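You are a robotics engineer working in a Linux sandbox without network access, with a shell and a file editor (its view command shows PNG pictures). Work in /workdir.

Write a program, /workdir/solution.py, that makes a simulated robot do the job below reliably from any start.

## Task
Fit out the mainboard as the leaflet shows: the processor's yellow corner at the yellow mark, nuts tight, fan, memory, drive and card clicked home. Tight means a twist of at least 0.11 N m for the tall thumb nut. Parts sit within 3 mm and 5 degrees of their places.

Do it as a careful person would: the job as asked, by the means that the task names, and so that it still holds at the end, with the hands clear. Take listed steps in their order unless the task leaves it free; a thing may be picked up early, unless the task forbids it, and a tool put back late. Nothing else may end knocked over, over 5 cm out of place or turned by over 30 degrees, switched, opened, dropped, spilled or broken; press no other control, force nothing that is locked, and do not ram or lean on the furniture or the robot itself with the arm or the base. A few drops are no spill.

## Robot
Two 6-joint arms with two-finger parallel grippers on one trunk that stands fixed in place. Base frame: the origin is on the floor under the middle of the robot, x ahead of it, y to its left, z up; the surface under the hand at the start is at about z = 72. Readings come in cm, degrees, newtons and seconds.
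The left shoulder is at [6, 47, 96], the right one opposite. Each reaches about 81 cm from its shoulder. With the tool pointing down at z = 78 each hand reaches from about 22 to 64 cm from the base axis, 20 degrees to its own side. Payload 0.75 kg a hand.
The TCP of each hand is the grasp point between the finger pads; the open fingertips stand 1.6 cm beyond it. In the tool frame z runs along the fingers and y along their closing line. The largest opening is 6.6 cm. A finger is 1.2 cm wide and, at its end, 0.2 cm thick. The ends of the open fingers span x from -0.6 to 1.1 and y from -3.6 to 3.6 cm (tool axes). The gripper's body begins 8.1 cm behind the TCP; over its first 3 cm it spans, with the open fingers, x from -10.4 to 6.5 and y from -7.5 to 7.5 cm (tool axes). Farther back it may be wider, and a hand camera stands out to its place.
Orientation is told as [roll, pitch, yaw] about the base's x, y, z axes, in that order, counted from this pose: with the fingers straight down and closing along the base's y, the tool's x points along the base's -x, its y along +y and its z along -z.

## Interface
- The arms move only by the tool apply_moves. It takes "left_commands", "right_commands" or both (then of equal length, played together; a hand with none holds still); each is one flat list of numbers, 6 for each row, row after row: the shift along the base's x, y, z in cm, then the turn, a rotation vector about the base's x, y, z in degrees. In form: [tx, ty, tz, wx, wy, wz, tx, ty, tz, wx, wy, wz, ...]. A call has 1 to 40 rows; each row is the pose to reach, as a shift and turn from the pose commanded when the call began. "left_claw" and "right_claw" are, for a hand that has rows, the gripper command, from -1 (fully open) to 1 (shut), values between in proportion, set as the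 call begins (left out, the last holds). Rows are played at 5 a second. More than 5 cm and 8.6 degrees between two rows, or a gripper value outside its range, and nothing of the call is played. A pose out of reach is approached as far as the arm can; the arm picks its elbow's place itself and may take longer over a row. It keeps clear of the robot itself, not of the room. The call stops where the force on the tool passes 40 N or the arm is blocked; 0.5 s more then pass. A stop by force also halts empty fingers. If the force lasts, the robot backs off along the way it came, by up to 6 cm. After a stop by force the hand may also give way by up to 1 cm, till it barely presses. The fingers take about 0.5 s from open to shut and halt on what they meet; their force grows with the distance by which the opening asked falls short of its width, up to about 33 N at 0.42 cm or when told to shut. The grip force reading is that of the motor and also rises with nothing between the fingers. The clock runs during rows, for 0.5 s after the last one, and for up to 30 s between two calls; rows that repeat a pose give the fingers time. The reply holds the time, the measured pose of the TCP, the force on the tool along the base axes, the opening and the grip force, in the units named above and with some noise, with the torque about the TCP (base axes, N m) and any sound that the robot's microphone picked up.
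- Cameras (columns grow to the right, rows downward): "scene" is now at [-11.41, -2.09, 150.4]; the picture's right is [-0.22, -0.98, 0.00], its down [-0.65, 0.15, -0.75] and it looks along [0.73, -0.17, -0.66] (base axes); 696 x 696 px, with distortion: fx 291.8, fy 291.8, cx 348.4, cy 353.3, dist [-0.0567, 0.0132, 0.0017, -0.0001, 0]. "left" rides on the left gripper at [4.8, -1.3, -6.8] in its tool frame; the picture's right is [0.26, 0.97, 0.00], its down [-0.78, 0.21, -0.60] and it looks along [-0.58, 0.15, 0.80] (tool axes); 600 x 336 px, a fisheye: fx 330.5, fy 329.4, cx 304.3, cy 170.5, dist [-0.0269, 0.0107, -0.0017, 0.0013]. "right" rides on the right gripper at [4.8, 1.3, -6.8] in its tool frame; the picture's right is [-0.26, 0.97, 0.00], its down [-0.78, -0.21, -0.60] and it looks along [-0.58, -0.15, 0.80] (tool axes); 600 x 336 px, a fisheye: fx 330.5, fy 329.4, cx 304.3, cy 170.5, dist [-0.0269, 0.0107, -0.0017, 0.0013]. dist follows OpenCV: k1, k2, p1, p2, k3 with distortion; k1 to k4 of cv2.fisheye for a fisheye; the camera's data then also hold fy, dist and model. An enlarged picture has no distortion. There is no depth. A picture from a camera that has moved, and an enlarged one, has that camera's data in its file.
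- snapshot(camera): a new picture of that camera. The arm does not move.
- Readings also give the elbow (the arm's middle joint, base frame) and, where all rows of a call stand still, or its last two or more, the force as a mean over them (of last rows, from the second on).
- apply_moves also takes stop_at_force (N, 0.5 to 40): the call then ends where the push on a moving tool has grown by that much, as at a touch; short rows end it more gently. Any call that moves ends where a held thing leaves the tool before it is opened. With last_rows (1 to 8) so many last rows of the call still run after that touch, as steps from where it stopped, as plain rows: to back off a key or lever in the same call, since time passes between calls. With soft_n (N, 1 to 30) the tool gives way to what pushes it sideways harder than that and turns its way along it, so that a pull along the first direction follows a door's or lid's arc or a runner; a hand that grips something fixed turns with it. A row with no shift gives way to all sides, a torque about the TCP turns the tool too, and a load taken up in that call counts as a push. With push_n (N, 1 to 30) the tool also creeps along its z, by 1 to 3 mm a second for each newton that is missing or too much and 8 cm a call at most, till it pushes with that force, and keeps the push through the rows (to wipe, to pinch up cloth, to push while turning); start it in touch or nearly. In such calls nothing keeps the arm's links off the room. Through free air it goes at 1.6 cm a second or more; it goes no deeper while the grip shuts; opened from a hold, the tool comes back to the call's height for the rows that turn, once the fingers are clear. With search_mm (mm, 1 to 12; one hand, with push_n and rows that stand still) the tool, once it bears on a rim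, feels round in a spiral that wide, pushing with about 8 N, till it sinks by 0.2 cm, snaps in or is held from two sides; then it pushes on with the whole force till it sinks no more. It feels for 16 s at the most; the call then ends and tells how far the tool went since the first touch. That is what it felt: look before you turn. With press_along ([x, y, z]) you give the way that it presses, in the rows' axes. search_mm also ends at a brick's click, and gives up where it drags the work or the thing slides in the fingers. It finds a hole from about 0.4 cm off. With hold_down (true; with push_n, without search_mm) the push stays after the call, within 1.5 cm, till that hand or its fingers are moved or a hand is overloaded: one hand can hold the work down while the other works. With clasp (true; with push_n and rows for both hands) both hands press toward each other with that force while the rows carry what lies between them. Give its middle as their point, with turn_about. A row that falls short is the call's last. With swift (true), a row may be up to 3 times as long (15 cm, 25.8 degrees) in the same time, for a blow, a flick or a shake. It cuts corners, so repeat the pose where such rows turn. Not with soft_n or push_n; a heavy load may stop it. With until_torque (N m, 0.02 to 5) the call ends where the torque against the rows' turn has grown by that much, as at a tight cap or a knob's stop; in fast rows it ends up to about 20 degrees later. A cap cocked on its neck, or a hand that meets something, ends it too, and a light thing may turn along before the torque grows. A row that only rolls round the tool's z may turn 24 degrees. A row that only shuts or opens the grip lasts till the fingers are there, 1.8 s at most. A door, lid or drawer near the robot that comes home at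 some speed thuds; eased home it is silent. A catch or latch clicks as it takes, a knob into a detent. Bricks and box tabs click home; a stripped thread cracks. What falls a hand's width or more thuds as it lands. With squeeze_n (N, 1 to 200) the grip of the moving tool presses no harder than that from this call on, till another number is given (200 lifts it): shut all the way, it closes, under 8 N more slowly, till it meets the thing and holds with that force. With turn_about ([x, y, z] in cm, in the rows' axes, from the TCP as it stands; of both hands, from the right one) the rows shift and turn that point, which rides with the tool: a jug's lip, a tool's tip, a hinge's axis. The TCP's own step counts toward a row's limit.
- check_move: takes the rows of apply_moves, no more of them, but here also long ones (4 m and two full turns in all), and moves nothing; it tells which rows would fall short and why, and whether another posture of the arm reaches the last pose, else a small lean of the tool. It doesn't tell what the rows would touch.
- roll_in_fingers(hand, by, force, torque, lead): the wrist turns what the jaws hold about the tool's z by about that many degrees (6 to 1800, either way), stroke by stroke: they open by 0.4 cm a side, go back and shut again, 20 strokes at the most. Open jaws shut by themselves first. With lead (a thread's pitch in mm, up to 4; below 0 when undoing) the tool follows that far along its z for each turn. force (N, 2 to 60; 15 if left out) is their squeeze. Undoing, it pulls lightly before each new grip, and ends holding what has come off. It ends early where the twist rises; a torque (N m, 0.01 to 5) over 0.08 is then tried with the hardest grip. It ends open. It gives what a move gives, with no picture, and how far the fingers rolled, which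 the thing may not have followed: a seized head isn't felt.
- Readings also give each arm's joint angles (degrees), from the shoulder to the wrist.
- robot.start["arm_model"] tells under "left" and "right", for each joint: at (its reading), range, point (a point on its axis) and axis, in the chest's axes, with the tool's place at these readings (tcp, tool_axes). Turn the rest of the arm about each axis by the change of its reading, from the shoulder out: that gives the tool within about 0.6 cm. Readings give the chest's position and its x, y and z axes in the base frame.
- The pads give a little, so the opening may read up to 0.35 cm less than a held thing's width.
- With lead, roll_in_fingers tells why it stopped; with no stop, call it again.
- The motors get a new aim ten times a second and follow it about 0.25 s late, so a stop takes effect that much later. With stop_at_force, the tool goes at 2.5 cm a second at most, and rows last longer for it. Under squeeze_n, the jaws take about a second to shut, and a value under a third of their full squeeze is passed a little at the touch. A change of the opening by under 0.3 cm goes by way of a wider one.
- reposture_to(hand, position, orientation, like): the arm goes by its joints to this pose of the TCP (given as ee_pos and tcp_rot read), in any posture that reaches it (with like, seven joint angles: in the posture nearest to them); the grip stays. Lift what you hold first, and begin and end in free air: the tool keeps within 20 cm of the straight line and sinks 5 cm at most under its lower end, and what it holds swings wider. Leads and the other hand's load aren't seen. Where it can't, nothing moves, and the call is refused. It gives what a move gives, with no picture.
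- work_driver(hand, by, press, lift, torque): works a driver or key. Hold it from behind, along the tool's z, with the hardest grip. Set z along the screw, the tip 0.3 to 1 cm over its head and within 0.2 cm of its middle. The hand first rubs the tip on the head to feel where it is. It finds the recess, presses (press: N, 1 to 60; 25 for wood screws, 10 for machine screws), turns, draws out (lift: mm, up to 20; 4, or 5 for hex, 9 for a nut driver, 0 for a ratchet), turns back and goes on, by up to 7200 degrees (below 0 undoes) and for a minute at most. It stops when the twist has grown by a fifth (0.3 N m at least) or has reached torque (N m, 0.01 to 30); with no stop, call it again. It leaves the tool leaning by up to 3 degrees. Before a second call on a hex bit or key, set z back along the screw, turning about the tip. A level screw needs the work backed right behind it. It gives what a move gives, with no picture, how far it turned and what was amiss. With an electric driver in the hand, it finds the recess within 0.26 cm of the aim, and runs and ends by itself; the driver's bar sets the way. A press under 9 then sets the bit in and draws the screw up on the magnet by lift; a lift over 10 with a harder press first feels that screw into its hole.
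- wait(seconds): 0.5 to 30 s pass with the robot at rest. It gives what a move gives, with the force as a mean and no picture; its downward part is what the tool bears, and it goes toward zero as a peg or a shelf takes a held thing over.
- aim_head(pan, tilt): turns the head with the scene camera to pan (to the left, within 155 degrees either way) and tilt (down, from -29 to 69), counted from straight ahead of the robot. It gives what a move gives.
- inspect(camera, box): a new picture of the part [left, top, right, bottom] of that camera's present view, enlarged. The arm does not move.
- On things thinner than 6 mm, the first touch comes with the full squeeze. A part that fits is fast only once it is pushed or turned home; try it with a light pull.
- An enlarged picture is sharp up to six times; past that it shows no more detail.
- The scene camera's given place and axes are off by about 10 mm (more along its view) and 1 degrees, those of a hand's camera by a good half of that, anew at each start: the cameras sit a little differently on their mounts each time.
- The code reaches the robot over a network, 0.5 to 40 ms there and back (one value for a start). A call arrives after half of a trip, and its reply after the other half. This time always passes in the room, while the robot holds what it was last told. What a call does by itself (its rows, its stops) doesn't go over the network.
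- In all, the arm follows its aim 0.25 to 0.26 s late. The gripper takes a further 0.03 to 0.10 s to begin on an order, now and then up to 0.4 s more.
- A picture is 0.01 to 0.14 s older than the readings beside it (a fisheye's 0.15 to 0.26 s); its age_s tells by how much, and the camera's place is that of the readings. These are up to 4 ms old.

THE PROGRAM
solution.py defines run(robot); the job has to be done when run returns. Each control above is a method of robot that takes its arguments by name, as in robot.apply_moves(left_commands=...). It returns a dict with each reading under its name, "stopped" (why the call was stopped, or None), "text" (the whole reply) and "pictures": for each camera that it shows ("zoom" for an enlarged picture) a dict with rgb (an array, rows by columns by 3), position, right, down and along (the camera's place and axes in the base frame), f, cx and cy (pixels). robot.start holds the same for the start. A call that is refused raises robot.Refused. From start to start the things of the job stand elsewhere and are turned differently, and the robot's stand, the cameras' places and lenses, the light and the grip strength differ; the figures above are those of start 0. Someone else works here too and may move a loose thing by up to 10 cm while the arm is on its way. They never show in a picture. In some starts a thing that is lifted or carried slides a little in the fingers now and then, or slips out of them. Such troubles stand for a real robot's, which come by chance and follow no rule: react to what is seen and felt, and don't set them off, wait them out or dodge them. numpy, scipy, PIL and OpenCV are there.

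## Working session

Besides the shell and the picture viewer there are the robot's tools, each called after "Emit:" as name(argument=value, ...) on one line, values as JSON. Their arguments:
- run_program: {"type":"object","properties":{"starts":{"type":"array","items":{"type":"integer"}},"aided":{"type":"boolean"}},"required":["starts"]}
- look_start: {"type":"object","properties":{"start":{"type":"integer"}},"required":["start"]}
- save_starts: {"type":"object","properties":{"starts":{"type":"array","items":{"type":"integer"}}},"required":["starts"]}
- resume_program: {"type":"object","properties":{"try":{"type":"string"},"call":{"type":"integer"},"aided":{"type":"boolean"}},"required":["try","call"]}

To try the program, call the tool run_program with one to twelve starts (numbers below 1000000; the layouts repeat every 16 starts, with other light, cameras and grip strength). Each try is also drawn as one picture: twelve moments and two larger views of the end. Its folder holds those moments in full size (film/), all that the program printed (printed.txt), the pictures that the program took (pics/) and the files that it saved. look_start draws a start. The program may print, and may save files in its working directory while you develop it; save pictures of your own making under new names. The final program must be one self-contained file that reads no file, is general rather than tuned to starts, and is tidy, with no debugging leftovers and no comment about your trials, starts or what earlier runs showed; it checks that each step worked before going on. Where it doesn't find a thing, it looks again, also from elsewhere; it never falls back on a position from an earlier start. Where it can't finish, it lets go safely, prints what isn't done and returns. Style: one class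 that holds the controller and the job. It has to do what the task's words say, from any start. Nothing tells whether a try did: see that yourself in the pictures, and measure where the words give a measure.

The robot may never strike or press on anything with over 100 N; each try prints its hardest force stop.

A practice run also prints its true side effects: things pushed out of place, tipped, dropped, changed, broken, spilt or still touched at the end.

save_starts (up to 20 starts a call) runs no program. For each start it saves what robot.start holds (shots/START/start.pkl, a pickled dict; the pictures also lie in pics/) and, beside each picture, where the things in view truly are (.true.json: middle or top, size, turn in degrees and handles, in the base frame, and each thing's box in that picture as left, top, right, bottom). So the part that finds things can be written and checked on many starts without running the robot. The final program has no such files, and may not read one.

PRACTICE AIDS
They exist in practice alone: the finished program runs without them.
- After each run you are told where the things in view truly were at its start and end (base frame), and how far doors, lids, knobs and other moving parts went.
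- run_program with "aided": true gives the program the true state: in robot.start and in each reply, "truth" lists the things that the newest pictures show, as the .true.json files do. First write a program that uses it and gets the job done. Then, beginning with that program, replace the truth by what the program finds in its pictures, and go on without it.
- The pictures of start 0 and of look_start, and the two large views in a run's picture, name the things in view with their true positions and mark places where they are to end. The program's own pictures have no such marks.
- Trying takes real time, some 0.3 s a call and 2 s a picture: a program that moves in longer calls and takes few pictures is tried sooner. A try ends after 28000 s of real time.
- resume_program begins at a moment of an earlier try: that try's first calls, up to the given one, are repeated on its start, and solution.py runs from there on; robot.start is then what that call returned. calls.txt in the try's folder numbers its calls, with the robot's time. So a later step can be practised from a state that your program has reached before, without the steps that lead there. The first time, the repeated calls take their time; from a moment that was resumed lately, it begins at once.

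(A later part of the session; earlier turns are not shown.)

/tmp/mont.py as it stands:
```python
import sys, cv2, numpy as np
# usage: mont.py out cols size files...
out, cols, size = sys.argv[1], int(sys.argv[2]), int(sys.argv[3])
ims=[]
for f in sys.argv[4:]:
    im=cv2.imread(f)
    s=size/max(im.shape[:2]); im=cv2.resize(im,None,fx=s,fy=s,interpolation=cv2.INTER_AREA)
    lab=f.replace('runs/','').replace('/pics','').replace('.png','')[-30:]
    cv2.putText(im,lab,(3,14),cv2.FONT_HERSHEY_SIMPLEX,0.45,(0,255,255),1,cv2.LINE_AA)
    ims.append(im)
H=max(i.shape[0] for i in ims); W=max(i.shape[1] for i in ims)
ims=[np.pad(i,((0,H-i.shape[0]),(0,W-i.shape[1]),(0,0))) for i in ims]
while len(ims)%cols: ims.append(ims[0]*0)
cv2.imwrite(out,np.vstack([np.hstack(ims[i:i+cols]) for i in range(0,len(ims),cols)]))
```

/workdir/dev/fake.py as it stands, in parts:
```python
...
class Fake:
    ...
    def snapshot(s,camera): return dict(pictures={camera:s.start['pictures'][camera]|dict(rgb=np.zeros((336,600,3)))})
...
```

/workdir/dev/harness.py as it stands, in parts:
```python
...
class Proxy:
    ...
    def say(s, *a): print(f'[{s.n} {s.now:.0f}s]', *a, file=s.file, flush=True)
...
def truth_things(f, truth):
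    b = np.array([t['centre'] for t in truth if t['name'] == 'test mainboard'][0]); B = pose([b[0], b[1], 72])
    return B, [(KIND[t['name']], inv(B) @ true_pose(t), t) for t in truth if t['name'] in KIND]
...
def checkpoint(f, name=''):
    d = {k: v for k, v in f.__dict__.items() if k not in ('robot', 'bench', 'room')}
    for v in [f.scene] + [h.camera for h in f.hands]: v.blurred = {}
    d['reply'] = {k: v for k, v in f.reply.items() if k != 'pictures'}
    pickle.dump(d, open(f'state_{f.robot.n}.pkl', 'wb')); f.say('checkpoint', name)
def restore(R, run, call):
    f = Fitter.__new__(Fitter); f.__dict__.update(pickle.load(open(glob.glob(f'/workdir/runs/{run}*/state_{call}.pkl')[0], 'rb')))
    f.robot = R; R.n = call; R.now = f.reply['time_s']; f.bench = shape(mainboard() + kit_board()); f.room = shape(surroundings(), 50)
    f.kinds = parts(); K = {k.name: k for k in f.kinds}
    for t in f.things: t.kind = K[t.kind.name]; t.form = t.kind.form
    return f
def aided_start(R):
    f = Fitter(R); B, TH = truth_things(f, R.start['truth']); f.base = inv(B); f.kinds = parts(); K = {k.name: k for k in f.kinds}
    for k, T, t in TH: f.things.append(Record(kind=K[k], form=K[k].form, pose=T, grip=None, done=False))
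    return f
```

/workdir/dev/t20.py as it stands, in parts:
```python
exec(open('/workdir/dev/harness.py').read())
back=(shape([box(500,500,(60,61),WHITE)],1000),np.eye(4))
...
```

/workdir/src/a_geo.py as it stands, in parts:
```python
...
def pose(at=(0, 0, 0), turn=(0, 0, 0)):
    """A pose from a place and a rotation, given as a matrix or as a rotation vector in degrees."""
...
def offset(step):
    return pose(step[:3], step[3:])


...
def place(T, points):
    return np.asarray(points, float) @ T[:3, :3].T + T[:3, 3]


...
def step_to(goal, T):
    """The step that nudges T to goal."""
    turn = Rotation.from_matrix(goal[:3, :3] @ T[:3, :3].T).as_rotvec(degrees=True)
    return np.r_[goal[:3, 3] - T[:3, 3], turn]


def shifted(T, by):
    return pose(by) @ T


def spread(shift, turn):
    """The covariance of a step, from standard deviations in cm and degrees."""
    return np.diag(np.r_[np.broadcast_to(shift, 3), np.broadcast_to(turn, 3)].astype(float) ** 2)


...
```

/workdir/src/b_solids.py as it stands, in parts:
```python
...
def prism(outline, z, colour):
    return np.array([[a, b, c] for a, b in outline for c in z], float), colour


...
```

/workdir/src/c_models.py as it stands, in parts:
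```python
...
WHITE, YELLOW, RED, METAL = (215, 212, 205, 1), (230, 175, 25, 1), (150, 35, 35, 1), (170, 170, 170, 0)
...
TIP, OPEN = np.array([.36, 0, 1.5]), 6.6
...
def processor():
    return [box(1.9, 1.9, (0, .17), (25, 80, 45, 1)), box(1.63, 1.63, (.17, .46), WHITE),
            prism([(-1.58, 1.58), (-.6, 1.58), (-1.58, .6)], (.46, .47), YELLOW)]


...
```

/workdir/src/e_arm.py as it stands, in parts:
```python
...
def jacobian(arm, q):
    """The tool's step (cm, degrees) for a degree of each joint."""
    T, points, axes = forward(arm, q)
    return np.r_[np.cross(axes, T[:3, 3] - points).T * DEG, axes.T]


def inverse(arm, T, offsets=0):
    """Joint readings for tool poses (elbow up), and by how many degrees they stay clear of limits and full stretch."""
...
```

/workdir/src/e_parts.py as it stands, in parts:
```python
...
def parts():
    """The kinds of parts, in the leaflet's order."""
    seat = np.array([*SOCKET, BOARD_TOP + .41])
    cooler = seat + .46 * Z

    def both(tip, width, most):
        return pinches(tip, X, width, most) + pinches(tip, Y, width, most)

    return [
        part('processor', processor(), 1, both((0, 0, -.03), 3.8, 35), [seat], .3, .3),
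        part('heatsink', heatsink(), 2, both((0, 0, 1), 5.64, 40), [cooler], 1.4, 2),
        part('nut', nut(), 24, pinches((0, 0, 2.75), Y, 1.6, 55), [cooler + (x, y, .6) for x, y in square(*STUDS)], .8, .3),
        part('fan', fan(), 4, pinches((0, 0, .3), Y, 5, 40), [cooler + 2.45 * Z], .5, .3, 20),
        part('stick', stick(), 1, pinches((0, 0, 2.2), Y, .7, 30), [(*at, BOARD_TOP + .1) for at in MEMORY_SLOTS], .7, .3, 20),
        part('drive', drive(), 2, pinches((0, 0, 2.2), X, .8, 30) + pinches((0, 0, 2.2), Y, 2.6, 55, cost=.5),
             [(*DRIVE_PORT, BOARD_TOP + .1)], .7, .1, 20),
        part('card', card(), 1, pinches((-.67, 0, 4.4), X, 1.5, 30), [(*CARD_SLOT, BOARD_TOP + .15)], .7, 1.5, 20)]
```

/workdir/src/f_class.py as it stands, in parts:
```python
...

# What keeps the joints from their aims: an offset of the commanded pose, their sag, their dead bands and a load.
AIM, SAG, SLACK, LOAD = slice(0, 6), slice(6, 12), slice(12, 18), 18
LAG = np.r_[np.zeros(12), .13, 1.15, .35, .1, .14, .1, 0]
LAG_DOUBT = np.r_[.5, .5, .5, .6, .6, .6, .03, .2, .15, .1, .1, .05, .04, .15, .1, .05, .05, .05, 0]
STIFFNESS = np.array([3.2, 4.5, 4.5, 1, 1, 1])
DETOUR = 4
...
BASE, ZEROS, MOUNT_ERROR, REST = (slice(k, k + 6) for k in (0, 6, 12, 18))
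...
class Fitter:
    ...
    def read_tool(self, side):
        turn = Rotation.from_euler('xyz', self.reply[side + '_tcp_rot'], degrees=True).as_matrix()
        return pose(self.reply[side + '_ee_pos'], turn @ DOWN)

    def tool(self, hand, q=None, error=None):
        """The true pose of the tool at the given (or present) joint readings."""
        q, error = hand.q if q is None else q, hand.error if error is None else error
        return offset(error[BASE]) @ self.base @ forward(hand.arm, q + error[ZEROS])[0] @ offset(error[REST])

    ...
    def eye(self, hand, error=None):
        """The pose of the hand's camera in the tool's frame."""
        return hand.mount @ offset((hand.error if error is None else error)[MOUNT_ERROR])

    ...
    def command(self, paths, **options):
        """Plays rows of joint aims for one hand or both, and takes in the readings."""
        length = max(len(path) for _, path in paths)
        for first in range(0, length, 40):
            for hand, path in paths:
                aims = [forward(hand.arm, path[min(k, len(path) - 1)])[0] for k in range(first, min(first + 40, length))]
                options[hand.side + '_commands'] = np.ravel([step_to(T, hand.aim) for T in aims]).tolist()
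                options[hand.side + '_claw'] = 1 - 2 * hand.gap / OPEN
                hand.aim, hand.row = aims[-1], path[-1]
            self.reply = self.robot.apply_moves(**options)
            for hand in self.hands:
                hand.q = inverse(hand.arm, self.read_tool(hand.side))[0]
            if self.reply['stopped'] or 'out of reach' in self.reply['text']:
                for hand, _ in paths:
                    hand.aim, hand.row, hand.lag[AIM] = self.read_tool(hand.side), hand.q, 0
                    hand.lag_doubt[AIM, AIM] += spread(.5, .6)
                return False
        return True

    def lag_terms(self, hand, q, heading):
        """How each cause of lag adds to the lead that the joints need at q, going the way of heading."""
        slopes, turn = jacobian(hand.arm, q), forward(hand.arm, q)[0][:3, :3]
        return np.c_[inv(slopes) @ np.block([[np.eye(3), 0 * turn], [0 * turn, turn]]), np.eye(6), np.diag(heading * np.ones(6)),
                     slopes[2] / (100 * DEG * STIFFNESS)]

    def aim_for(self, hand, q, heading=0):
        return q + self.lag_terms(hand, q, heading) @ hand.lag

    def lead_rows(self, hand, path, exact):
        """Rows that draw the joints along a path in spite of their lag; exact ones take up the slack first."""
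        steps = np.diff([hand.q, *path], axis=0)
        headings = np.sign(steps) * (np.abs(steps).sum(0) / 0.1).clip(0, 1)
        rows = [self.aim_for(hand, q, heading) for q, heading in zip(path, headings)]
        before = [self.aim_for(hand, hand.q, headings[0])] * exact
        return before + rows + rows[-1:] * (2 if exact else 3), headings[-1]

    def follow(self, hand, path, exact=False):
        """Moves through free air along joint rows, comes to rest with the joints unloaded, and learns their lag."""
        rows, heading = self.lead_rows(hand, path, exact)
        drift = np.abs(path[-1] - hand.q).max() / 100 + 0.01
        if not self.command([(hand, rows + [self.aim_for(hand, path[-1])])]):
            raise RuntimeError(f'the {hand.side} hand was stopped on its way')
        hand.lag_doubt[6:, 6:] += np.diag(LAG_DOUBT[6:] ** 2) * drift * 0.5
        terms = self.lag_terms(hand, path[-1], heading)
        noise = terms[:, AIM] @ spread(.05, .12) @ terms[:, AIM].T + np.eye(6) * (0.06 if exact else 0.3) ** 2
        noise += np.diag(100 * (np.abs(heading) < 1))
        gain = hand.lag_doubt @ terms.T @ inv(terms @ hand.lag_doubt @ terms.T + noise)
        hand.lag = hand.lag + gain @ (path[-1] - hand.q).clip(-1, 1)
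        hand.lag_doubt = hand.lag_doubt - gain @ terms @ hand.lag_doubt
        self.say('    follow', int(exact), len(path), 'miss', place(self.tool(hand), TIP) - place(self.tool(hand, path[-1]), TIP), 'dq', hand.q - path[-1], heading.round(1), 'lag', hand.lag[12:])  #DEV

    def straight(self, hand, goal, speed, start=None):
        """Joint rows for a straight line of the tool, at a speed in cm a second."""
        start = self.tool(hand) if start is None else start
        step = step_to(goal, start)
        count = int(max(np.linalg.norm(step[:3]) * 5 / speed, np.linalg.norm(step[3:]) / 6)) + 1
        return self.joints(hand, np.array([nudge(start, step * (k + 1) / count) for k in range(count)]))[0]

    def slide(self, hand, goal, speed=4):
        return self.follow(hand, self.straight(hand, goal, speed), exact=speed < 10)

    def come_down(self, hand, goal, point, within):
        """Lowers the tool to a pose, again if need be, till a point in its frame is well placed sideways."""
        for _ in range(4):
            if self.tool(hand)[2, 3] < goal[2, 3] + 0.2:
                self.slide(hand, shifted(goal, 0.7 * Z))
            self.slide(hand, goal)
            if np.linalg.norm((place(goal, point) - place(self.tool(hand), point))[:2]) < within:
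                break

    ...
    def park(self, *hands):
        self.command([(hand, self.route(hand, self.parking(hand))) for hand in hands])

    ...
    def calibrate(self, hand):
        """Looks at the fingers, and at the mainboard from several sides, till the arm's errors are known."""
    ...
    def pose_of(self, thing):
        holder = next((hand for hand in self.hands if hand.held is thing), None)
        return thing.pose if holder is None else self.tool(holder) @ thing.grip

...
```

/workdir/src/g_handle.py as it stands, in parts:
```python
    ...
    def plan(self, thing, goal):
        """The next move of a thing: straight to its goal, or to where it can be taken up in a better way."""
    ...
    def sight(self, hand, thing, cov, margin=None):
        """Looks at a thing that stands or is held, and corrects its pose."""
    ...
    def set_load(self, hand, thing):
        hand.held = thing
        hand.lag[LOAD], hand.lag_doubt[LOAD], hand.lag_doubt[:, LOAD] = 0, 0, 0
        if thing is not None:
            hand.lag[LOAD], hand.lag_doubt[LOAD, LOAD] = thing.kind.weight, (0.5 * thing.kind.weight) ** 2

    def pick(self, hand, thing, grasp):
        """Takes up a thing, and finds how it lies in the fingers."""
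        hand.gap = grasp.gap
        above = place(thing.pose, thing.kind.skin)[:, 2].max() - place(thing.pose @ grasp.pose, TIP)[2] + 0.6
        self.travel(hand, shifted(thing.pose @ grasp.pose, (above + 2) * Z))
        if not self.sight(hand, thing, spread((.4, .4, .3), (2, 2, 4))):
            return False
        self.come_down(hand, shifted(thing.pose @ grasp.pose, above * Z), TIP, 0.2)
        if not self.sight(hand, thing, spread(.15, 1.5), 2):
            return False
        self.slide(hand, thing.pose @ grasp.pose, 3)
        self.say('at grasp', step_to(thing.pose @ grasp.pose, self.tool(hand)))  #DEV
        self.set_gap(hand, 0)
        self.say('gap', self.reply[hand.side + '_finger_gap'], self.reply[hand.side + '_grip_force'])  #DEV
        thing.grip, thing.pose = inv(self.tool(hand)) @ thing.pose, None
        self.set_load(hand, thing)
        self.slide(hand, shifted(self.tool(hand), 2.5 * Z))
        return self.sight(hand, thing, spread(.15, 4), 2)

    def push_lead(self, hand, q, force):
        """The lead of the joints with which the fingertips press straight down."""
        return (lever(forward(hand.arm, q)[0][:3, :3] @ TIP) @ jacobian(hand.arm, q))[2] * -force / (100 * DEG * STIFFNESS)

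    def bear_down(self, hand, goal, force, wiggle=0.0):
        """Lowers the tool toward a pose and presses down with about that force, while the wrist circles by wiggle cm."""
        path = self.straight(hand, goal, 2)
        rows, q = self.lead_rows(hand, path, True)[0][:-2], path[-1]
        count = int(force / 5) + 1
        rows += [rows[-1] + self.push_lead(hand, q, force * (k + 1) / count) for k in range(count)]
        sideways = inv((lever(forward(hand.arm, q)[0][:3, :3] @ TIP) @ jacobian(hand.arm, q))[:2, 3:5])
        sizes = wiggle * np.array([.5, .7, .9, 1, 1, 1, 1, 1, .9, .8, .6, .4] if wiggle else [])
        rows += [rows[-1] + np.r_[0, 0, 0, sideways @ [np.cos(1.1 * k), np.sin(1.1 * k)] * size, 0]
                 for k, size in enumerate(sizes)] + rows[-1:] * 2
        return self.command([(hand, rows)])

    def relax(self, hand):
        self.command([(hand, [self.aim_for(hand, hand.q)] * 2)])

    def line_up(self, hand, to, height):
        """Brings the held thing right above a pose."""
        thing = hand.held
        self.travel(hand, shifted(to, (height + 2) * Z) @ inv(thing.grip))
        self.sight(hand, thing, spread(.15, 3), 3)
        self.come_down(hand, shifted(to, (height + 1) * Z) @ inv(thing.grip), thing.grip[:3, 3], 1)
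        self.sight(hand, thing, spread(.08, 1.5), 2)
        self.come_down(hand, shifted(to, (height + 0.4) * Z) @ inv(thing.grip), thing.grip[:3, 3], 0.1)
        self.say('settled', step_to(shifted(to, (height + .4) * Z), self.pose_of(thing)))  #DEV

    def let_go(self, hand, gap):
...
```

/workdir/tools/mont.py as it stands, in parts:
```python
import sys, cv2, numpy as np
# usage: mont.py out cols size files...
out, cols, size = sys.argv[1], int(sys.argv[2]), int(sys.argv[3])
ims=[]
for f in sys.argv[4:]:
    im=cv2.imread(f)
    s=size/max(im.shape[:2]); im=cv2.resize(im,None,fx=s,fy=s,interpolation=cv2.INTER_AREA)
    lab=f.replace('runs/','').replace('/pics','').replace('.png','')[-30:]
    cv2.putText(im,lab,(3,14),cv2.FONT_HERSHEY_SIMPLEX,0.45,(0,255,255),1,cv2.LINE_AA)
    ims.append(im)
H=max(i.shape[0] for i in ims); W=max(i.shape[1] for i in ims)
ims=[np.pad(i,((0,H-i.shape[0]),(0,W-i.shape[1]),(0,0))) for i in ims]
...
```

```bash
cd /workdir; python3 - <<'E'
import re
def sub(f,a,b,n=1):
    s=open(f).read(); assert a in s,(f,a); open(f,'w').write(s.replace(a,b) if n==0 else s.replace(a,b,n))
sub('src/f_class.py',"""LAG = np.r_[np.zeros(12), .13, 1.15, .35, .1, .14, .1, 0]
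LAG_DOUBT = np.r_[.5, .5, .5, .6, .6, .6, .03, .2, .15, .1, .1, .05, .04, .15, .1, .05, .05, .05, 0]
""","""LAG = np.r_[np.zeros(7), -.7, np.zeros(4), .14, 1.08, .34, .08, .16, .11, 0]
LAG_DOUBT = np.r_[.4, .4, .5, .6, .6, .6, .03, .6, .3, .15, .2, .05, .04, .15, .07, .04, .05, .04, 0]
LAG_DRIFT = np.r_[np.zeros(6), .04, .3, .2, .12, .15, .05, .02, .1, .04, .02, .02, .02, 0]
""")
sub('src/f_class.py',"""        drift = np.abs(path[-1] - hand.q).max() / 100 + 0.01
""","""        drift = np.abs(path[-1] - hand.q).max() / 60 + 0.01
""")
sub('src/f_class.py',"hand.lag_doubt[6:, 6:] += np.diag(LAG_DOUBT[6:] ** 2) * drift * 0.5","hand.lag_doubt += np.diag(LAG_DRIFT ** 2) * drift")
sub('src/f_class.py',"(0.06 if exact else 0.3) ** 2","(0.06 if exact else 0.2) ** 2")
sub('src/f_class.py',"gain @ (path[-1] - hand.q).clip(-1, 1)","gain @ (path[-1] - hand.q)")
sub('src/f_class.py',"""    def come_down(self, hand, goal, point, within):
        \"\"\"Lowers the tool to a pose, again if need be, till a point in its frame is well placed sideways.\"\"\"""","""    def come_down(self, hand, goal, point, within):
        \"\"\"Lowers the tool to a pose, again if need be, till a point in its frame is within the given x, y and z.\"\"\"""")
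sub('src/f_class.py',"if np.linalg.norm((place(goal, point) - place(self.tool(hand), point))[:2]) < within:","if np.linalg.norm((place(goal, point) - place(self.tool(hand), point)) / within) < 1:")
sub('src/c_models.py',"""    return [box(1.9, 1.9, (0, .17), (25, 80, 45, 1)), box(1.63, 1.63, (.17, .46), WHITE),
            prism([(-1.58, 1.58), (-.6, 1.58), (-1.58, .6)], (.46, .47), YELLOW)]""","""    return [box(1.872, 1.872, (0, .17), (25, 80, 45, 1)), box(1.605, 1.605, (.17, .46), WHITE),
            prism([(-1.555, 1.555), (-.59, 1.555), (-1.555, .59)], (.46, .47), YELLOW)]""")
sub('src/e_parts.py',"both((0, 0, -.03), 3.8, 35)","both((0, 0, .02), 3.75, 35)")
sub('src/g_handle.py',"above * Z), TIP, 0.2)","above * Z), TIP, (.3, .3, 1))")
sub('src/g_handle.py',"        self.slide(hand, thing.pose @ grasp.pose, 3)\n","        self.come_down(hand, thing.pose @ grasp.pose, TIP, (.2, .2, .12))\n")
sub('src/g_handle.py',"thing.grip[:3, 3], 0.1)","thing.grip[:3, 3], (.1, .1, .4))")
sub('dev/harness.py',"def aided_start(R):","""def truth_pose(f, thing, truth=None):
    B, TH = truth_things(f, (truth or []) + f.robot.start['truth'][:0] + [f.board_truth])
    c = [T for k, T, t in TH if k == thing.kind.name]; here = f.pose_of(thing)
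    return min(c, key=lambda T: np.linalg.norm(T[:3, 3] - here[:3, 3])) if c else None
def aided_start(R):""")
sub('dev/harness.py',"    for k, T, t in TH: f.things.append","    f.board_truth = [t for t in R.start['truth'] if t['name'] == 'test mainboard'][0]\n    for k, T, t in TH: f.things.append")
E
cat > solution.py <<'E'
exec(open('/workdir/dev/harness.py').read())
def run(robot):
    R=Proxy(robot); f=aided_start(R)
    try:
        f.park(*f.hands); f.calibrate(f.left); f.calibrate(f.right); checkpoint(f,'calibrated')
        kind=f.kinds[0]
        t=[t for t in f.things if t.kind is kind][0]
        m=f.plan(t,kind.places[0]); f.say(kind.name,m.hand.side,m.grasp.pitch); f.move=m; h=m.hand
        if not f.pick(h,t,m.grasp): return
        f.say('tip in part',place(inv(t.grip),TIP))
        f.line_up(h,shifted(m.to,(.15,.15,0)),kind.entry); checkpoint(f,'lined')
        f.bear_down(h,shifted(m.to,(.15,.15,.25))@inv(t.grip),1); f.say('down',step_to(m.to,f.pose_of(t)),f.reply[h.side+'_force']); checkpoint(f,'down')
        f.command([(h,[h.row]*3)],push_n=6,search_mm=4,press_along=[0,0,-1]); f.say('search',step_to(m.to,f.pose_of(t)),f.reply[h.side+'_force'])
        f.sight(h,t,spread(.15,3),2); f.say('seen',step_to(m.to,f.pose_of(t)))
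        f.command([(h,[h.row]*3)]); f.say('hold',step_to(m.to,f.pose_of(t)),f.reply[h.side+'_force'])
        f.let_go(h,m.grasp.gap); f.sight(h,t,spread(.2,3),2); f.say('put',step_to(m.to,t.pose)); checkpoint(f,'put')
    except Exception: traceback.print_exc()
E
```

```text
(no output)
```

Emit:
run_program(starts=[3], aided=true)

```text
start 3: the program ran to its end; ended at 88 s after 42 calls; force stops 0; side effects: none; picture: runs/014_start3/film.png
truly, at the start (base frame, cm): processor middle [37.0, 16.0, 74.4], turned -90.0 degrees; finned heatsink middle [45.8, 36.6, 74.5], turned -30.0 degrees; tall thumb nut middle [32.5, 12.5, 75.1], turned 167.0 degrees; tall thumb nut middle [25.2, 19.0, 73.9], turned 167.0 degrees; tall thumb nut middle [31.6, 25.9, 75.1], turned 144.0 degrees; tall thumb nut middle [33.0, 37.1, 73.9], turned -74.0 degrees; white heatsink fan middle [45.5, 16.0, 73.9], turned -90.0 degrees; red memory stick middle [29.9, -26.5, 75.0], turned 180.0 degrees; red memory stick middle [34.9, -26.5, 75.0], turned 180.0 degrees; plug-in drive middle [32.5, -38.0, 75.0], turned -90.0 degrees; graphics card middle [43.8, -27.0, 76.7], turned -90.0 degrees; test mainboard middle [40.3, -3.0, 75.6], turned -90.0 degrees; blue kit board middle [38.5, -3.0, 73.2], turned -90.0 degrees; mainboard leaflet middle [64.3, 7.6, 85.7], turned -89.0 degrees
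truly, at the end (base frame, cm): processor middle [42.9, -1.6, 75.8], turned -90.0 degrees; finned heatsink middle [45.8, 36.6, 74.5], turned -30.0 degrees; tall thumb nut middle [32.5, 12.5, 75.1], turned 167.0 degrees; tall thumb nut middle [25.2, 19.0, 73.9], turned 167.0 degrees; tall thumb nut middle [31.6, 25.9, 75.1], turned 144.0 degrees; tall thumb nut middle [33.0, 37.1, 73.9], turned -74.0 degrees; white heatsink fan middle [45.5, 16.0, 73.9], turned -90.0 degrees; red memory stick middle [29.9, -26.5, 75.0], turned 180.0 degrees; red memory stick middle [34.9, -26.5, 75.0], turned 180.0 degrees; plug-in drive middle [32.5, -38.0, 75.0], turned -90.0 degrees; graphics card middle [43.8, -27.0, 76.7], turned -90.0 degrees; test mainboard middle [40.3, -3.0, 75.6], turned -90.0 degrees; blue kit board middle [38.5, -3.0, 73.2], turned -90.0 degrees; mainboard leaflet middle [64.3, 7.6, 85.7], turned -89.0 degrees; laptop battery middle [28.0, -64.0, 72.8], turned -89.0 degrees; solid state drive middle [37.0, -60.0, 72.7], turned -92.0 degrees
```

```bash
cd /workdir; cat runs/014*/log.txt | cut -c1-420
```

```text
[3 10s]     follow 0 23 miss [-0.24  0.34 -0.11] dq [ 0.2  -0.63  1.3  -0.48 -0.46  0.2 ] [ 1.  1. -1. -1. -1.  1.] lag [0.14 1.08 0.35 0.08 0.16 0.11 0.  ]
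[4 10s] learn 0.59 1034 [-0.56  0.17  0.14 -0.6   0.11 -0.16]
[5 10s] learn 0.71 5286 [ 0.22 -1.74  0.89 -0.5  -3.59 -5.34]
[6 16s]     follow 0 16 miss [ 0.13 -0.15 -0.08] dq [-0.42  2.84 -5.36  1.09  3.85 -0.59] [-1.  1. -1. -1.  1. -1.] lag [0.13 1.03 0.36 0.08 0.18 0.11 0.  ]
[7 16s] learn 0.76 5860 [ 0.01  0.02 -0.05 -0.49 -0.   -0.12]
[10 27s]     follow 0 19 miss [-0.24 -0.21  0.05] dq [-0.48  0.25 -0.53  1.29  1.45 -0.8 ] [ 1.  1. -1. -1. -1. -1.] lag [0.14 1.07 0.35 0.09 0.17 0.11 0.  ]
[11 27s] learn 0.74 1114 [ 0.41  0.37 -0.49  0.07  0.23 -0.38]
[12 27s] learn 0.83 5011 [-0.12 -1.18 -0.16 -1.95  1.28  0.84]
[13 32s]     follow 0 15 miss [-0.03 -0.04 -0.04] dq [ 0.12  0.45 -0.76 -0.31  0.86  0.25] [ 1.  1. -1. -1.  1.  1.] lag [0.14 1.05 0.35 0.09 0.16 0.11 0.  ]
[14 32s] learn 0.87 5714 [-0.11 -0.09  0.1  -0.13  0.12 -0.07]
[14 32s] checkpoint calibrated
[14 32s] processor left 15
[16 42s]     follow 0 15 miss [0.17 0.02 0.1 ] dq [-0.1  -0.1  -0.07 -0.17 -0.11 -0.01] [ 1.  1. -1.  1. -1.  1.] lag [0.14 1.04 0.35 0.08 0.17 0.11 0.  ]
[17 42s] sight processor False 0.82 513 [ 0.05 -0.11  0.17 -0.18 -1.33 -0.05]
[18 44s]     follow 1 3 miss [-0.14  0.05  0.08] dq [ 0.13 -0.24  0.21 -0.3   0.11  0.55] [ 1.  1.  1.  1. -1. -1.] lag [0.14 1.05 0.31 0.08 0.18 0.13 0.  ]
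[19 44s] sight processor False 0.68 855 [-0.2   0.16 -0.04  4.06 -1.15 -0.55]
[20 46s]     follow 1 2 miss [ 0.03  0.19 -0.09] dq [-0.27  0.03  0.22  0.31 -0.14 -0.4 ] [ 1.  1. -1. -1.  1.  1.] lag [0.15 1.05 0.35 0.07 0.19 0.12 0.  ]
[21 48s]     follow 1 2 miss [ 0.09 -0.04 -0.01] dq [-0.01  0.08 -0.12 -0.09 -0.07  0.32] [ 1. -1. -1. -1.  1.  1.] lag [0.15 1.05 0.33 0.08 0.2  0.1  0.  ]
[22 49s]     follow 1 1 miss [-0.    0.05 -0.03] dq [ 0.02 -0.04  0.17 -0.2  -0.25  0.05] [ 0.1  1.   1.   1.  -1.  -1. ] lag [0.15 1.05 0.32 0.1  0.18 0.09 0.  ]
[22 49s] at grasp [ 0.01 -0.05  0.03 -0.05  0.18  0.09]
[23 51s] gap 3.45 23.5
[24 53s]     follow 1 4 miss [-0.01 -0.07  0.1 ] dq [-0.02 -0.07 -0.13  0.27  0.25 -0.18] [ 0. -1. -1. -1.  1.  1.] lag [0.15 1.03 0.31 0.11 0.17 0.09 0.29]
[25 53s] sight processor False 0.6 762 [-0.01 -0.02 -0.04 -2.72 -2.23 -1.41]
[25 53s] tip in part [0.04 0.05 0.2 ]
[26 57s]     follow 0 12 miss [-0.05  0.2  -0.58] dq [-0.1   0.42  0.27  0.05 -0.21 -0.08] [-1.  1.  1.  1. -1. -1.] lag [0.14 0.99 0.31 0.11 0.16 0.09 0.3 ]
[27 57s] learn 0.68 3457 [-0.01 -0.03  0.04 -0.27  0.23  0.01]
[27 57s] sight processor True 0.68 685 [ 0.01  0.03 -0.17  2.84  0.23  0.66]
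[28 59s]     follow 1 1 miss [-0.02  0.06 -0.48] dq [ 0.02  0.68 -0.46 -0.14  0.2   0.13] [-1. -1.  1.  1. -1. -1.] lag [0.14 1.11 0.31 0.11 0.16 0.09 0.3 ]
[29 59s] learn 0.77 1892 [-0.02  0.08 -0.07  0.58 -0.18 -0.04]
[29 59s] sight processor True 0.71 756 [-0.01 -0.   -0.01  0.63 -0.53  0.23]
[30 61s]     follow 1 1 miss [-0.07  0.03 -0.21] dq [ 0.04  0.35 -0.32 -0.04  0.33  0.06] [-1. -1.  1.  1.  1. -1.] lag [0.14 1.14 0.3  0.11 0.14 0.09 0.3 ]
[31 62s]     follow 1 1 miss [ 0.07 -0.14  0.27] dq [ 0.01 -0.12 -0.25  0.06  0.07 -0.19] [-0.4  1.   1.   1.  -1.  -1. ] lag [0.14 1.23 0.29 0.11 0.13 0.09 0.29]
[32 64s]     follow 1 1 miss [-0.11  0.08 -0.02] dq [-0.   -0.18  0.38  0.11 -0.03 -0.16] [-0.1  1.   1.  -0.6 -0.7  1. ] lag [0.14 1.23 0.29 0.12 0.13 0.09 0.29]
[33 66s]     follow 1 1 miss [-0.09  0.04 -0.19] dq [ 0.01 -0.02  0.43  0.16 -0.37 -0.22] [ 0. -1. -1. -1.  1.  1.] lag [0.14 1.26 0.32 0.12 0.15 0.1  0.29]
[34 67s]     follow 1 1 miss [-0.06 -0.03  0.22] dq [-0.02 -0.25  0.09  0.22  0.17 -0.35] [-0.1  1.  -1.  -0.6 -1.   0.2] lag [0.14 1.29 0.33 0.12 0.16 0.1  0.29]
[34 67s] settled [ 0.06  0.03 -0.22  0.16 -0.08  0.28]
[34 67s] checkpoint lined
[35 69s] down [-0.22 -0.13 -0.37  0.05  0.13 -0.09] [-2.7, 4.4, 4.6]
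[35 69s] checkpoint down
[36 83s] apply_moves ['the left tool went since the first touch: [-0.38, 0.0, -0.45]', 'stopped in row 3 (left hand): it sank and bears again, or is held from two sides; the commanded pose is now the measured one']
[36 83s] search [ 0.06 -0.01  0.09  1.54  1.56 -0.3 ] [0.0, 0.7, 2.2]
[37 83s] learn 0.63 1176 [-0.04 -0.   -0.01  0.08  0.13  0.02]
[37 83s] sight processor True 0.77 754 [-0.   -0.    0.09  0.97  0.12 -0.08]
[37 83s] seen [ 0.03 -0.02 -0.    0.57  1.58 -0.18]
[38 85s] hold [ 0.02 -0.01 -0.02  0.57  1.57 -0.07] [-0.1, -0.2, 1.0]
[41 88s]     follow 1 2 miss [ 0.44 -0.57  1.91] dq [-0.   -1.26 -1.09  0.04  0.72 -0.04] [-0. -1. -1. -1.  1.  1.] lag [0.14 1.26 0.32 0.13 0.17 0.11 0.  ]
[42 88s] learn 0.75 2878 [ 0.03  0.    0.15  0.34 -0.12 -0.01]
[42 88s] sight processor True 0.78 931 [ 0.03 -0.02  0.02 -0.37 -0.65  0.05]
[42 88s] put [-0.01  0.01 -0.05  0.95  2.22 -0.12]
[42 88s] checkpoint put
```

```bash
cd /workdir; python3 - <<'E'
def sub(f,a,b,n=1):
    s=open(f).read(); assert a in s,(f,a); open(f,'w').write(s.replace(a,b) if n==0 else s.replace(a,b,n))
s=open('src/f_class.py').read()
a=s.index('# What keeps the joints'); b=s.index('STIFFNESS =')
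s=s[:a]+"""# What keeps the joints from their aims: their sag and their dead bands (degrees), the arm's weight and a load (N).
LAG = np.r_[np.zeros(6), .14, 1.08, .34, .08, .16, .11, 2, 0]
LAG_DOUBT = np.r_[.03, .5, .3, .3, .3, .05, .04, .15, .07, .04, .05, .04, 2, 0]
LAG_DRIFT = np.r_[.04, .35, .2, .2, .2, .05, .02, .12, .04, .02, .02, .02, 0, 0]
LOAD = 13
"""+s[b:]
a=s.index("            if self.reply['stopped'] or"); b=s.index("    def aim_for")
s=s[:a]+"""            if self.reply['stopped'] or 'out of reach' in self.reply['text']:
                for hand, _ in paths:
                    hand.aim, hand.row = self.read_tool(hand.side), hand.q
                return False
        return True

    def take_over(self, hand):
        \"\"\"Sets the commanded pose to a known one.\"\"\"
        hand.aim, hand.row = self.read_tool(hand.side), hand.q
        self.reply = self.robot.reposture_to(hand=hand.side, position=self.reply[hand.side + '_ee_pos'],
                                             orientation=self.reply[hand.side + '_tcp_rot'],
                                             like=self.reply[hand.side + '_joint angles'])
        hand.q = inverse(hand.arm, self.read_tool(hand.side))[0]

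    def lag_terms(self, hand, q, heading):
        \"\"\"How each cause of lag adds to the lead that the joints need at q, going the way of heading.\"\"\"
        lift = jacobian(hand.arm, q)[2] / (100 * DEG * STIFFNESS)
        return np.c_[np.eye(6), np.diag(heading * np.ones(6)), lift, lift]

"""+s[b:]
s=s.replace("""        noise = terms[:, AIM] @ spread(.05, .12) @ terms[:, AIM].T + np.eye(6) * (0.06 if exact else 0.2) ** 2
        noise += np.diag(100 * (np.abs(heading) < 1))
""","""        slopes = inv(jacobian(hand.arm, path[-1]))
        noise = slopes @ spread(.05, .12) @ slopes.T + np.diag((0.08 if exact else 0.2) ** 2 + 100 * (np.abs(heading) < 1))
""").replace("'lag', hand.lag[12:])","'lag', hand.lag[[1, 2, 3, 4, 7, 8, 12]])")
open('src/f_class.py','w').write(s)
s=open('src/g_handle.py').read()
a=s.index("    def bear_down"); b=s.index("    def relax")
s=s[:a]+"""    def bear_down(self, hand, goal, force):
        \"\"\"Lowers the tool toward a pose and presses down with about that force.\"\"\"
        path = self.straight(hand, goal, 2)
        rows, count = self.lead_rows(hand, path, True)[0][:-2], int(force / 5) + 1
        rows += [rows[-1] + self.push_lead(hand, path[-1], force * (k + 1) / count) for k in range(count)]
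        return self.command([(hand, rows + rows[-1:] * 2)])

    def feel_in(self, hand, force, within=4):
        \"\"\"Feels round for the place right under the held thing, and pushes it in.\"\"\"
        down = inv(offset(hand.error[BASE]) @ self.base)[:3, :3] @ -Z
        self.command([(hand, [hand.row] * 3)], push_n=force, search_mm=within, press_along=down.tolist())

"""+s[b:]
open('src/g_handle.py','w').write(s)
E
cat > solution.py <<'E'
exec(open('/workdir/dev/harness.py').read())
def run(robot):
    R=Proxy(robot); f=restore(R,'014',42)
    try:
        for h in f.hands:
            h.lag=LAG.copy(); h.lag_doubt=np.diag(LAG_DOUBT**2); q=h.q; f.take_over(h); f.say('took over',h.q-q)
        kind=f.kinds[1]
        t=[t for t in f.things if t.kind is kind][0]
        for _ in range(2):
            m=f.plan(t,kind.places[0]); f.say(kind.name,m.hand.side,m.grasp.pitch); f.move=m; h=m.hand
            if not f.pick(h,t,m.grasp): return
            f.say('tip in part',place(inv(t.grip),TIP))
            f.line_up(h,m.to,kind.entry if m.last else .1); checkpoint(f,'lined')
            f.bear_down(h,m.to@inv(t.grip),1); f.say('down',step_to(m.to,f.pose_of(t)),f.reply[h.side+'_force']); checkpoint(f,'down')
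            if m.last: f.feel_in(h,5); f.say('search',step_to(m.to,f.pose_of(t)),f.reply[h.side+'_force'])
            f.let_go(h,m.grasp.gap); f.sight(h,t,spread(.2,3),2); f.say('put',step_to(m.to,t.pose)); checkpoint(f,'put')
            if m.last: break
        kind=f.kinds[2]
        for t in [t for t in f.things if t.kind is kind]:
            for p in kind.places:
                m=f.plan(t,p); f.say(kind.name,t.pose[:3,3],p[:3,3],m.hand.side,m.grasp.pitch,m.cost,m.last)
    except Exception: traceback.print_exc()
E
```

```text
(no output)
```

Emit:
resume_program(try="014_start3", call=42, aided=true)

```text
start 3: the program ran to its end; ended at 109 s after 13 calls; force stops 0; side effects: none; picture: runs/015_start3/film.png
truly, at the start (base frame, cm): processor middle [37.0, 16.0, 74.4], turned -90.0 degrees; finned heatsink middle [45.8, 36.6, 74.5], turned -30.0 degrees; tall thumb nut middle [32.5, 12.5, 75.1], turned 167.0 degrees; tall thumb nut middle [25.2, 19.0, 73.9], turned 167.0 degrees; tall thumb nut middle [31.6, 25.9, 75.1], turned 144.0 degrees; tall thumb nut middle [33.0, 37.1, 73.9], turned -74.0 degrees; white heatsink fan middle [45.5, 16.0, 73.9], turned -90.0 degrees; red memory stick middle [29.9, -26.5, 75.0], turned 180.0 degrees; red memory stick middle [34.9, -26.5, 75.0], turned 180.0 degrees; plug-in drive middle [32.5, -38.0, 75.0], turned -90.0 degrees; graphics card middle [43.8, -27.0, 76.7], turned -90.0 degrees; test mainboard middle [40.3, -3.0, 75.6], turned -90.0 degrees; blue kit board middle [38.5, -3.0, 73.2], turned -90.0 degrees; mainboard leaflet middle [64.3, 7.6, 85.7], turned -89.0 degrees
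truly, at the end (base frame, cm): processor middle [42.9, -1.6, 75.8], turned -90.0 degrees; finned heatsink middle [46.1, 36.2, 74.6], turned -29.0 degrees; tall thumb nut middle [32.5, 12.5, 75.1], turned 167.0 degrees; tall thumb nut middle [25.2, 19.0, 73.9], turned 167.0 degrees; tall thumb nut middle [31.6, 25.9, 75.1], turned 144.0 degrees; tall thumb nut middle [33.0, 37.1, 73.9], turned -74.0 degrees; white heatsink fan middle [45.5, 16.0, 73.9], turned -90.0 degrees; red memory stick middle [29.9, -26.5, 75.0], turned 180.0 degrees; red memory stick middle [34.9, -26.5, 75.0], turned 180.0 degrees; plug-in drive middle [32.5, -38.0, 75.0], turned -90.0 degrees; graphics card middle [43.8, -27.0, 76.7], turned -90.0 degrees; dropper cap middle [69.3, 48.8, 78.9], turned 0.0 degrees; oil bottle middle [69.3, 48.8, 75.5], turned 0.0 degrees; laptop battery middle [28.0, -64.0, 72.8], turned -89.0 degrees; solid state drive middle [37.0, -60.0, 72.7], turned -92.0 degrees; mainboard leaflet middle [64.3, 7.6, 85.7], turned -89.0 degrees
Traceback (most recent call last):
  File "solution.py", line 13, in run
    f.line_up(h,m.to,kind.entry if m.last else .1); checkpoint(f,'lined')
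    ~~~~~~~~~^^^^^^^^^^^^^^^^^^^^^^^^^^^^^^^^^^^^^
  File "fitter", line 447, in line_up
  File "fitter", line 193, in travel
  File "fitter", line 106, in follow
RuntimeError: the left hand was stopped on its way
```

```bash
cd /workdir; cat runs/015*/log.txt | cut -c1-320
```

```text
[43 89s] took over [-0.01  0.53 -0.18  0.08  0.16 -0.14]
[44 90s] took over [ 0.06 -0.01 -0.03  0.    0.04  0.06]
[44 90s] heatsink left 10
[45 95s]     follow 0 18 miss [-0.5   0.19 -0.74] dq [-0.07  0.85  0.42  0.02 -0.06 -0.13] [-1. -1.  1. -1.  1. -1.] lag [-0.67 -0.28  0.01  0.01  1.15  0.33  2.75]
[46 95s] sight heatsink False 0.61 975 [ -0.27  -0.23  -0.18 -10.73  -0.45  -0.7 ]
[47 97s]     follow 1 2 miss [-0.22  0.07 -0.29] dq [ 0.07  0.2   0.37 -0.2  -0.32  0.23] [-1.  1.  1.  1. -1. -1.] lag [-0.77 -0.49  0.09  0.16  1.03  0.32  3.07]
[48 97s] sight heatsink False 0.75 1379 [ 0.02 -0.07 -0.2  -3.27 -0.08 -0.19]
[49 100s]     follow 1 3 miss [-0.12 -0.14 -0.09] dq [ 0.13  0.22 -0.14  0.16  0.29  0.1 ] [-1.  1.  1.  1. -1. -1.] lag [-0.91 -0.46 -0.01  0.05  1.01  0.32  2.76]
[50 101s]     follow 1 2 miss [ 0.01 -0.04 -0.1 ] dq [ 0.08  0.22 -0.17 -0.06  0.06  0.36] [-1. -1.  1. -1.  1.  1.] lag [-1.01 -0.42 -0.03  0.05  1.07  0.32  2.68]
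[51 103s]     follow 1 1 miss [ 0.03 -0.02 -0.09] dq [-0.02  0.2  -0.14  0.12  0.01 -0.26] [-0.8  1.   1.   1.  -1.  -1. ] lag [-1.07 -0.38 -0.04  0.05  1.04  0.32  2.68]
[51 103s] at grasp [-0.03  0.02  0.09  0.11 -0.04  0.15]
[52 104s] gap 5.54 22.6
[53 106s]     follow 1 4 miss [ 0.06 -0.03  0.06] dq [ 0.02 -0.07 -0.04  0.01 -0.02  0.03] [ 0. -1. -1. -1.  1.  1.] lag [-1.05 -0.39 -0.04  0.05  1.03  0.32  2.68]
[54 106s] sight heatsink False 0.7 1284 [0.07 0.04 0.07 0.93 0.21 0.  ]
[54 106s] tip in part [ 0.02 -0.01  0.91]
[55 109s] apply_moves ['stopped in row 8 (left hand): the held thing left the tool; the commanded pose is now the measured one']
```

```bash
cd /workdir; ls runs/015_start3/ runs/015_start3/film; python3 tools/mont.py view/m.png 3 560 runs/015_start3/ov_*.jpg $(ls runs/015_start3/film/* | tail -5 | head -3)
```

```text
runs/015_start3/:
calls.txt
film
film.png
log.txt
ov_0046.jpg
ov_0048.jpg
ov_0054.jpg
pics
printed.txt
solution.py

runs/015_start3/film:
00_0s.png
01_16s.png
02_21s.png
03_32s.png
04_37s.png
05_49s.png
06_57s.png
07_69s.png
08_83s.png
09_95s.png
10_101s.png
11_109s.png
```

View /workdir/view/m.png

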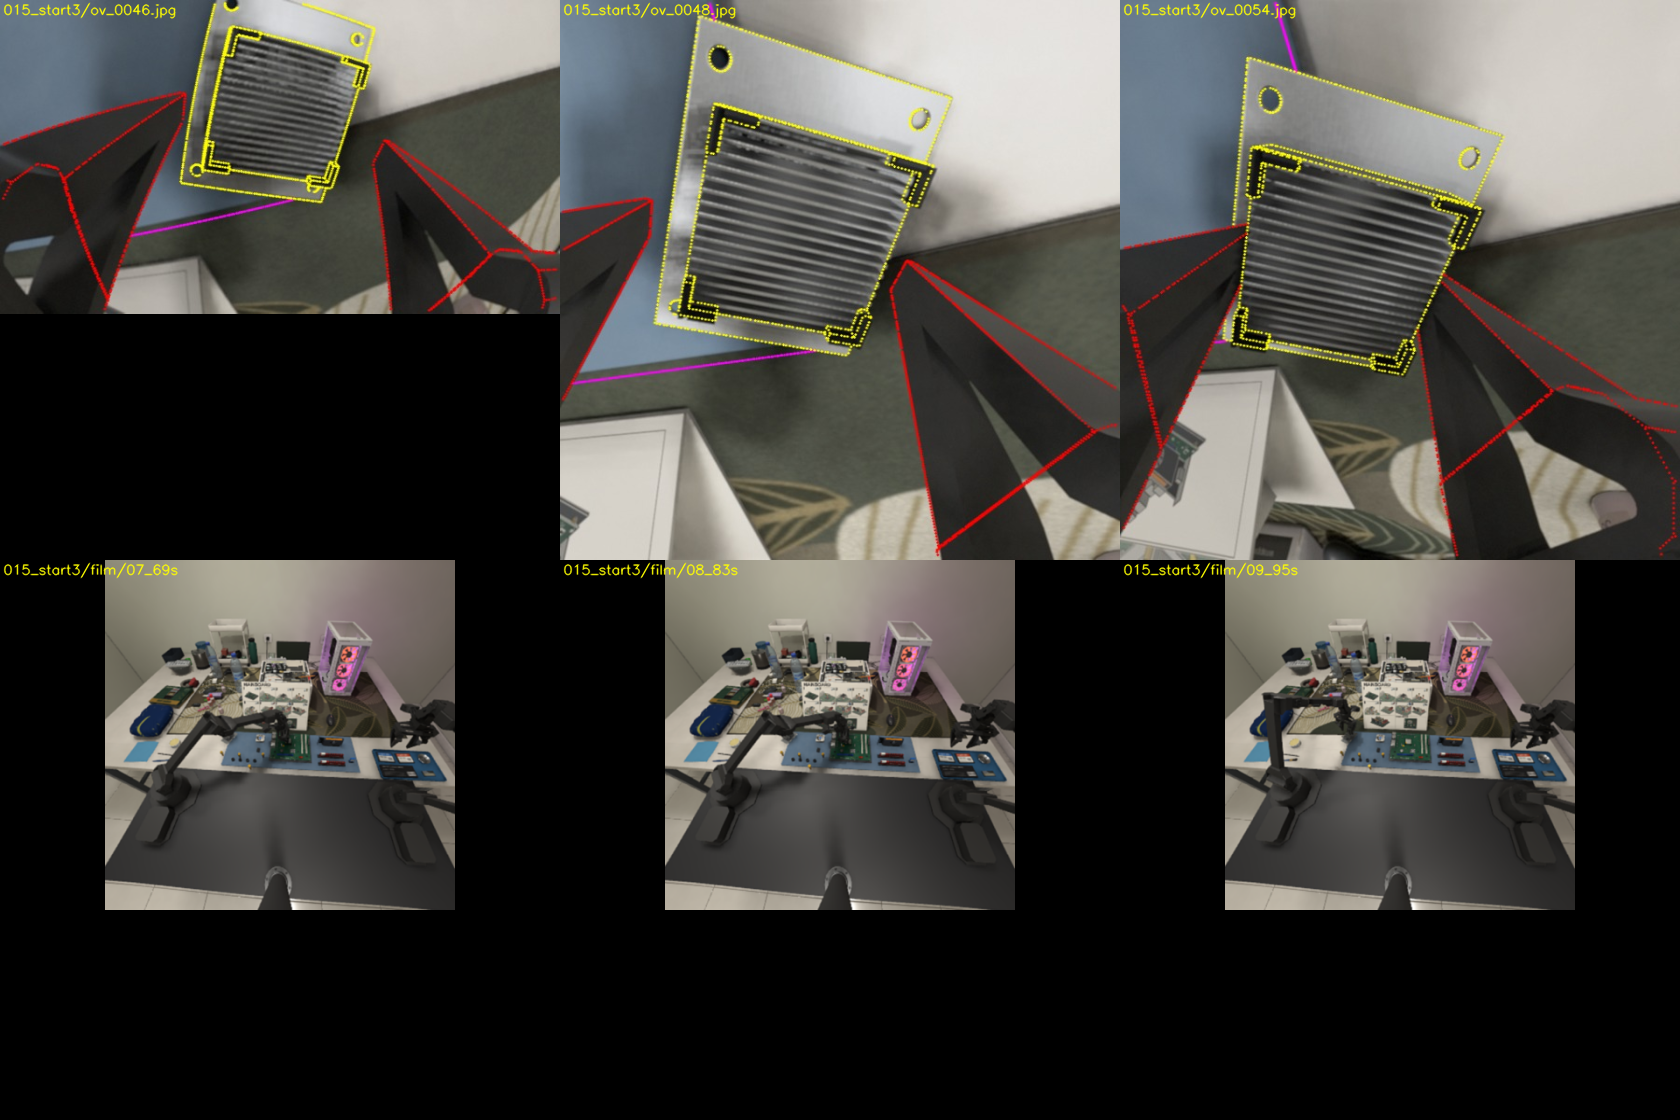

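```bash
cd /workdir; cat >> dev/harness.py <<'E'
def relocate(f, thing):
    for h in f.hands:
        if h.held is thing: thing.pose = f.pose_of(thing); f.set_load(h, None)
    f.park(*f.hands)
    thing.pose = truth_pose(f, thing, f.robot.snapshot(camera='scene')['truth']); f.say('relocated', thing.pose[:3, 3])
def fetch(f, t, goal):
    """picks t so that it can go to goal; returns the move"""
    for _ in range(5):
        m = f.plan(t, goal); f.say(t.kind.name, m.hand.side, m.grasp.pitch, m.last); f.move = m; h = m.hand
        try:
            if f.pick(h, t, m.grasp):
                f.say('tip in part', place(inv(t.grip), TIP))
                f.line_up(h, m.to, t.kind.entry if m.last else .1)
                if m.last: checkpoint(f, 'lined'); return m
                f.bear_down(h, m.to @ inv(t.grip), 1); f.let_go(h, m.grasp.gap); f.sight(h, t, spread(.2, 3), 2); continue
        except RuntimeError as e: f.say(e)
        relocate(f, t)
E
cat > solution.py <<'E'
exec(open('/workdir/dev/harness.py').read())
def run(robot):
    R=Proxy(robot); f=restore(R,'014',42)
    try:
        for h in f.hands:
            h.lag=LAG.copy(); h.lag_doubt=np.diag(LAG_DOUBT**2); q=h.q; f.take_over(h); f.say('took over',h.q-q)
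        kind=f.kinds[1]
        t=[t for t in f.things if t.kind is kind][0]
        m=fetch(f,t,kind.places[0]); h=m.hand
        f.bear_down(h,m.to@inv(t.grip),1); f.say('down',step_to(m.to,f.pose_of(t)),f.reply[h.side+'_force']); checkpoint(f,'down')
        f.feel_in(h,5); f.say('search',step_to(m.to,f.pose_of(t)),f.reply[h.side+'_force'])
        f.let_go(h,m.grasp.gap); f.sight(h,t,spread(.2,3),2); f.say('put',step_to(m.to,t.pose)); checkpoint(f,'put')
        kind=f.kinds[2]
        for t in [t for t in f.things if t.kind is kind]:
            for p in kind.places:
                m=f.plan(t,p); f.say(kind.name,t.pose[:3,3],p[:3,3],m.hand.side,m.grasp.pitch,m.cost,m.last)
    except Exception: traceback.print_exc()
E
```

```text
(no output)
```

Emit:
resume_program(try="014_start3", call=42, aided=true)

```text
start 3: the program ran to its end; ended at 143 s after 23 calls; force stops 0; side effects: none; picture: runs/016_start3/film.png
truly, at the start (base frame, cm): processor middle [37.0, 16.0, 74.4], turned -90.0 degrees; finned heatsink middle [45.8, 36.6, 74.5], turned -30.0 degrees; tall thumb nut middle [32.5, 12.5, 75.1], turned 167.0 degrees; tall thumb nut middle [25.2, 19.0, 73.9], turned 167.0 degrees; tall thumb nut middle [31.6, 25.9, 75.1], turned 144.0 degrees; tall thumb nut middle [33.0, 37.1, 73.9], turned -74.0 degrees; white heatsink fan middle [45.5, 16.0, 73.9], turned -90.0 degrees; red memory stick middle [29.9, -26.5, 75.0], turned 180.0 degrees; red memory stick middle [34.9, -26.5, 75.0], turned 180.0 degrees; plug-in drive middle [32.5, -38.0, 75.0], turned -90.0 degrees; graphics card middle [43.8, -27.0, 76.7], turned -90.0 degrees; test mainboard middle [40.3, -3.0, 75.6], turned -90.0 degrees; blue kit board middle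 [38.5, -3.0, 73.2], turned -90.0 degrees; mainboard leaflet middle [64.3, 7.6, 85.7], turned -89.0 degrees
truly, at the end (base frame, cm): finned heatsink middle [43.0, -1.6, 77.5], turned 90.0 degrees; tall thumb nut middle [32.5, 12.5, 75.1], turned 167.0 degrees; tall thumb nut middle [25.2, 19.0, 73.9], turned 167.0 degrees; tall thumb nut middle [31.6, 25.9, 75.1], turned 144.0 degrees; tall thumb nut middle [33.0, 37.1, 73.9], turned -74.0 degrees; white heatsink fan middle [45.5, 16.0, 73.9], turned -90.0 degrees; red memory stick middle [29.9, -26.5, 75.0], turned 180.0 degrees; red memory stick middle [34.9, -26.5, 75.0], turned 180.0 degrees; plug-in drive middle [32.5, -38.0, 75.0], turned -90.0 degrees; graphics card middle [43.8, -27.0, 76.7], turned -90.0 degrees; test mainboard middle [40.3, -3.0, 75.6], turned -90.0 degrees; blue kit board middle [38.5, -3.0, 73.2], turned -90.0 degrees; mainboard leaflet middle [64.3, 7.6, 85.7], turned -89.0 degrees; laptop battery middle [28.0, -64.0, 72.8], turned -89.0 degrees; solid state drive middle [37.0, -60.0, 72.7], turned -92.0 degrees; blue parts tray middle [32.5, -71.0, 72.9], turned -90.0 degrees
```

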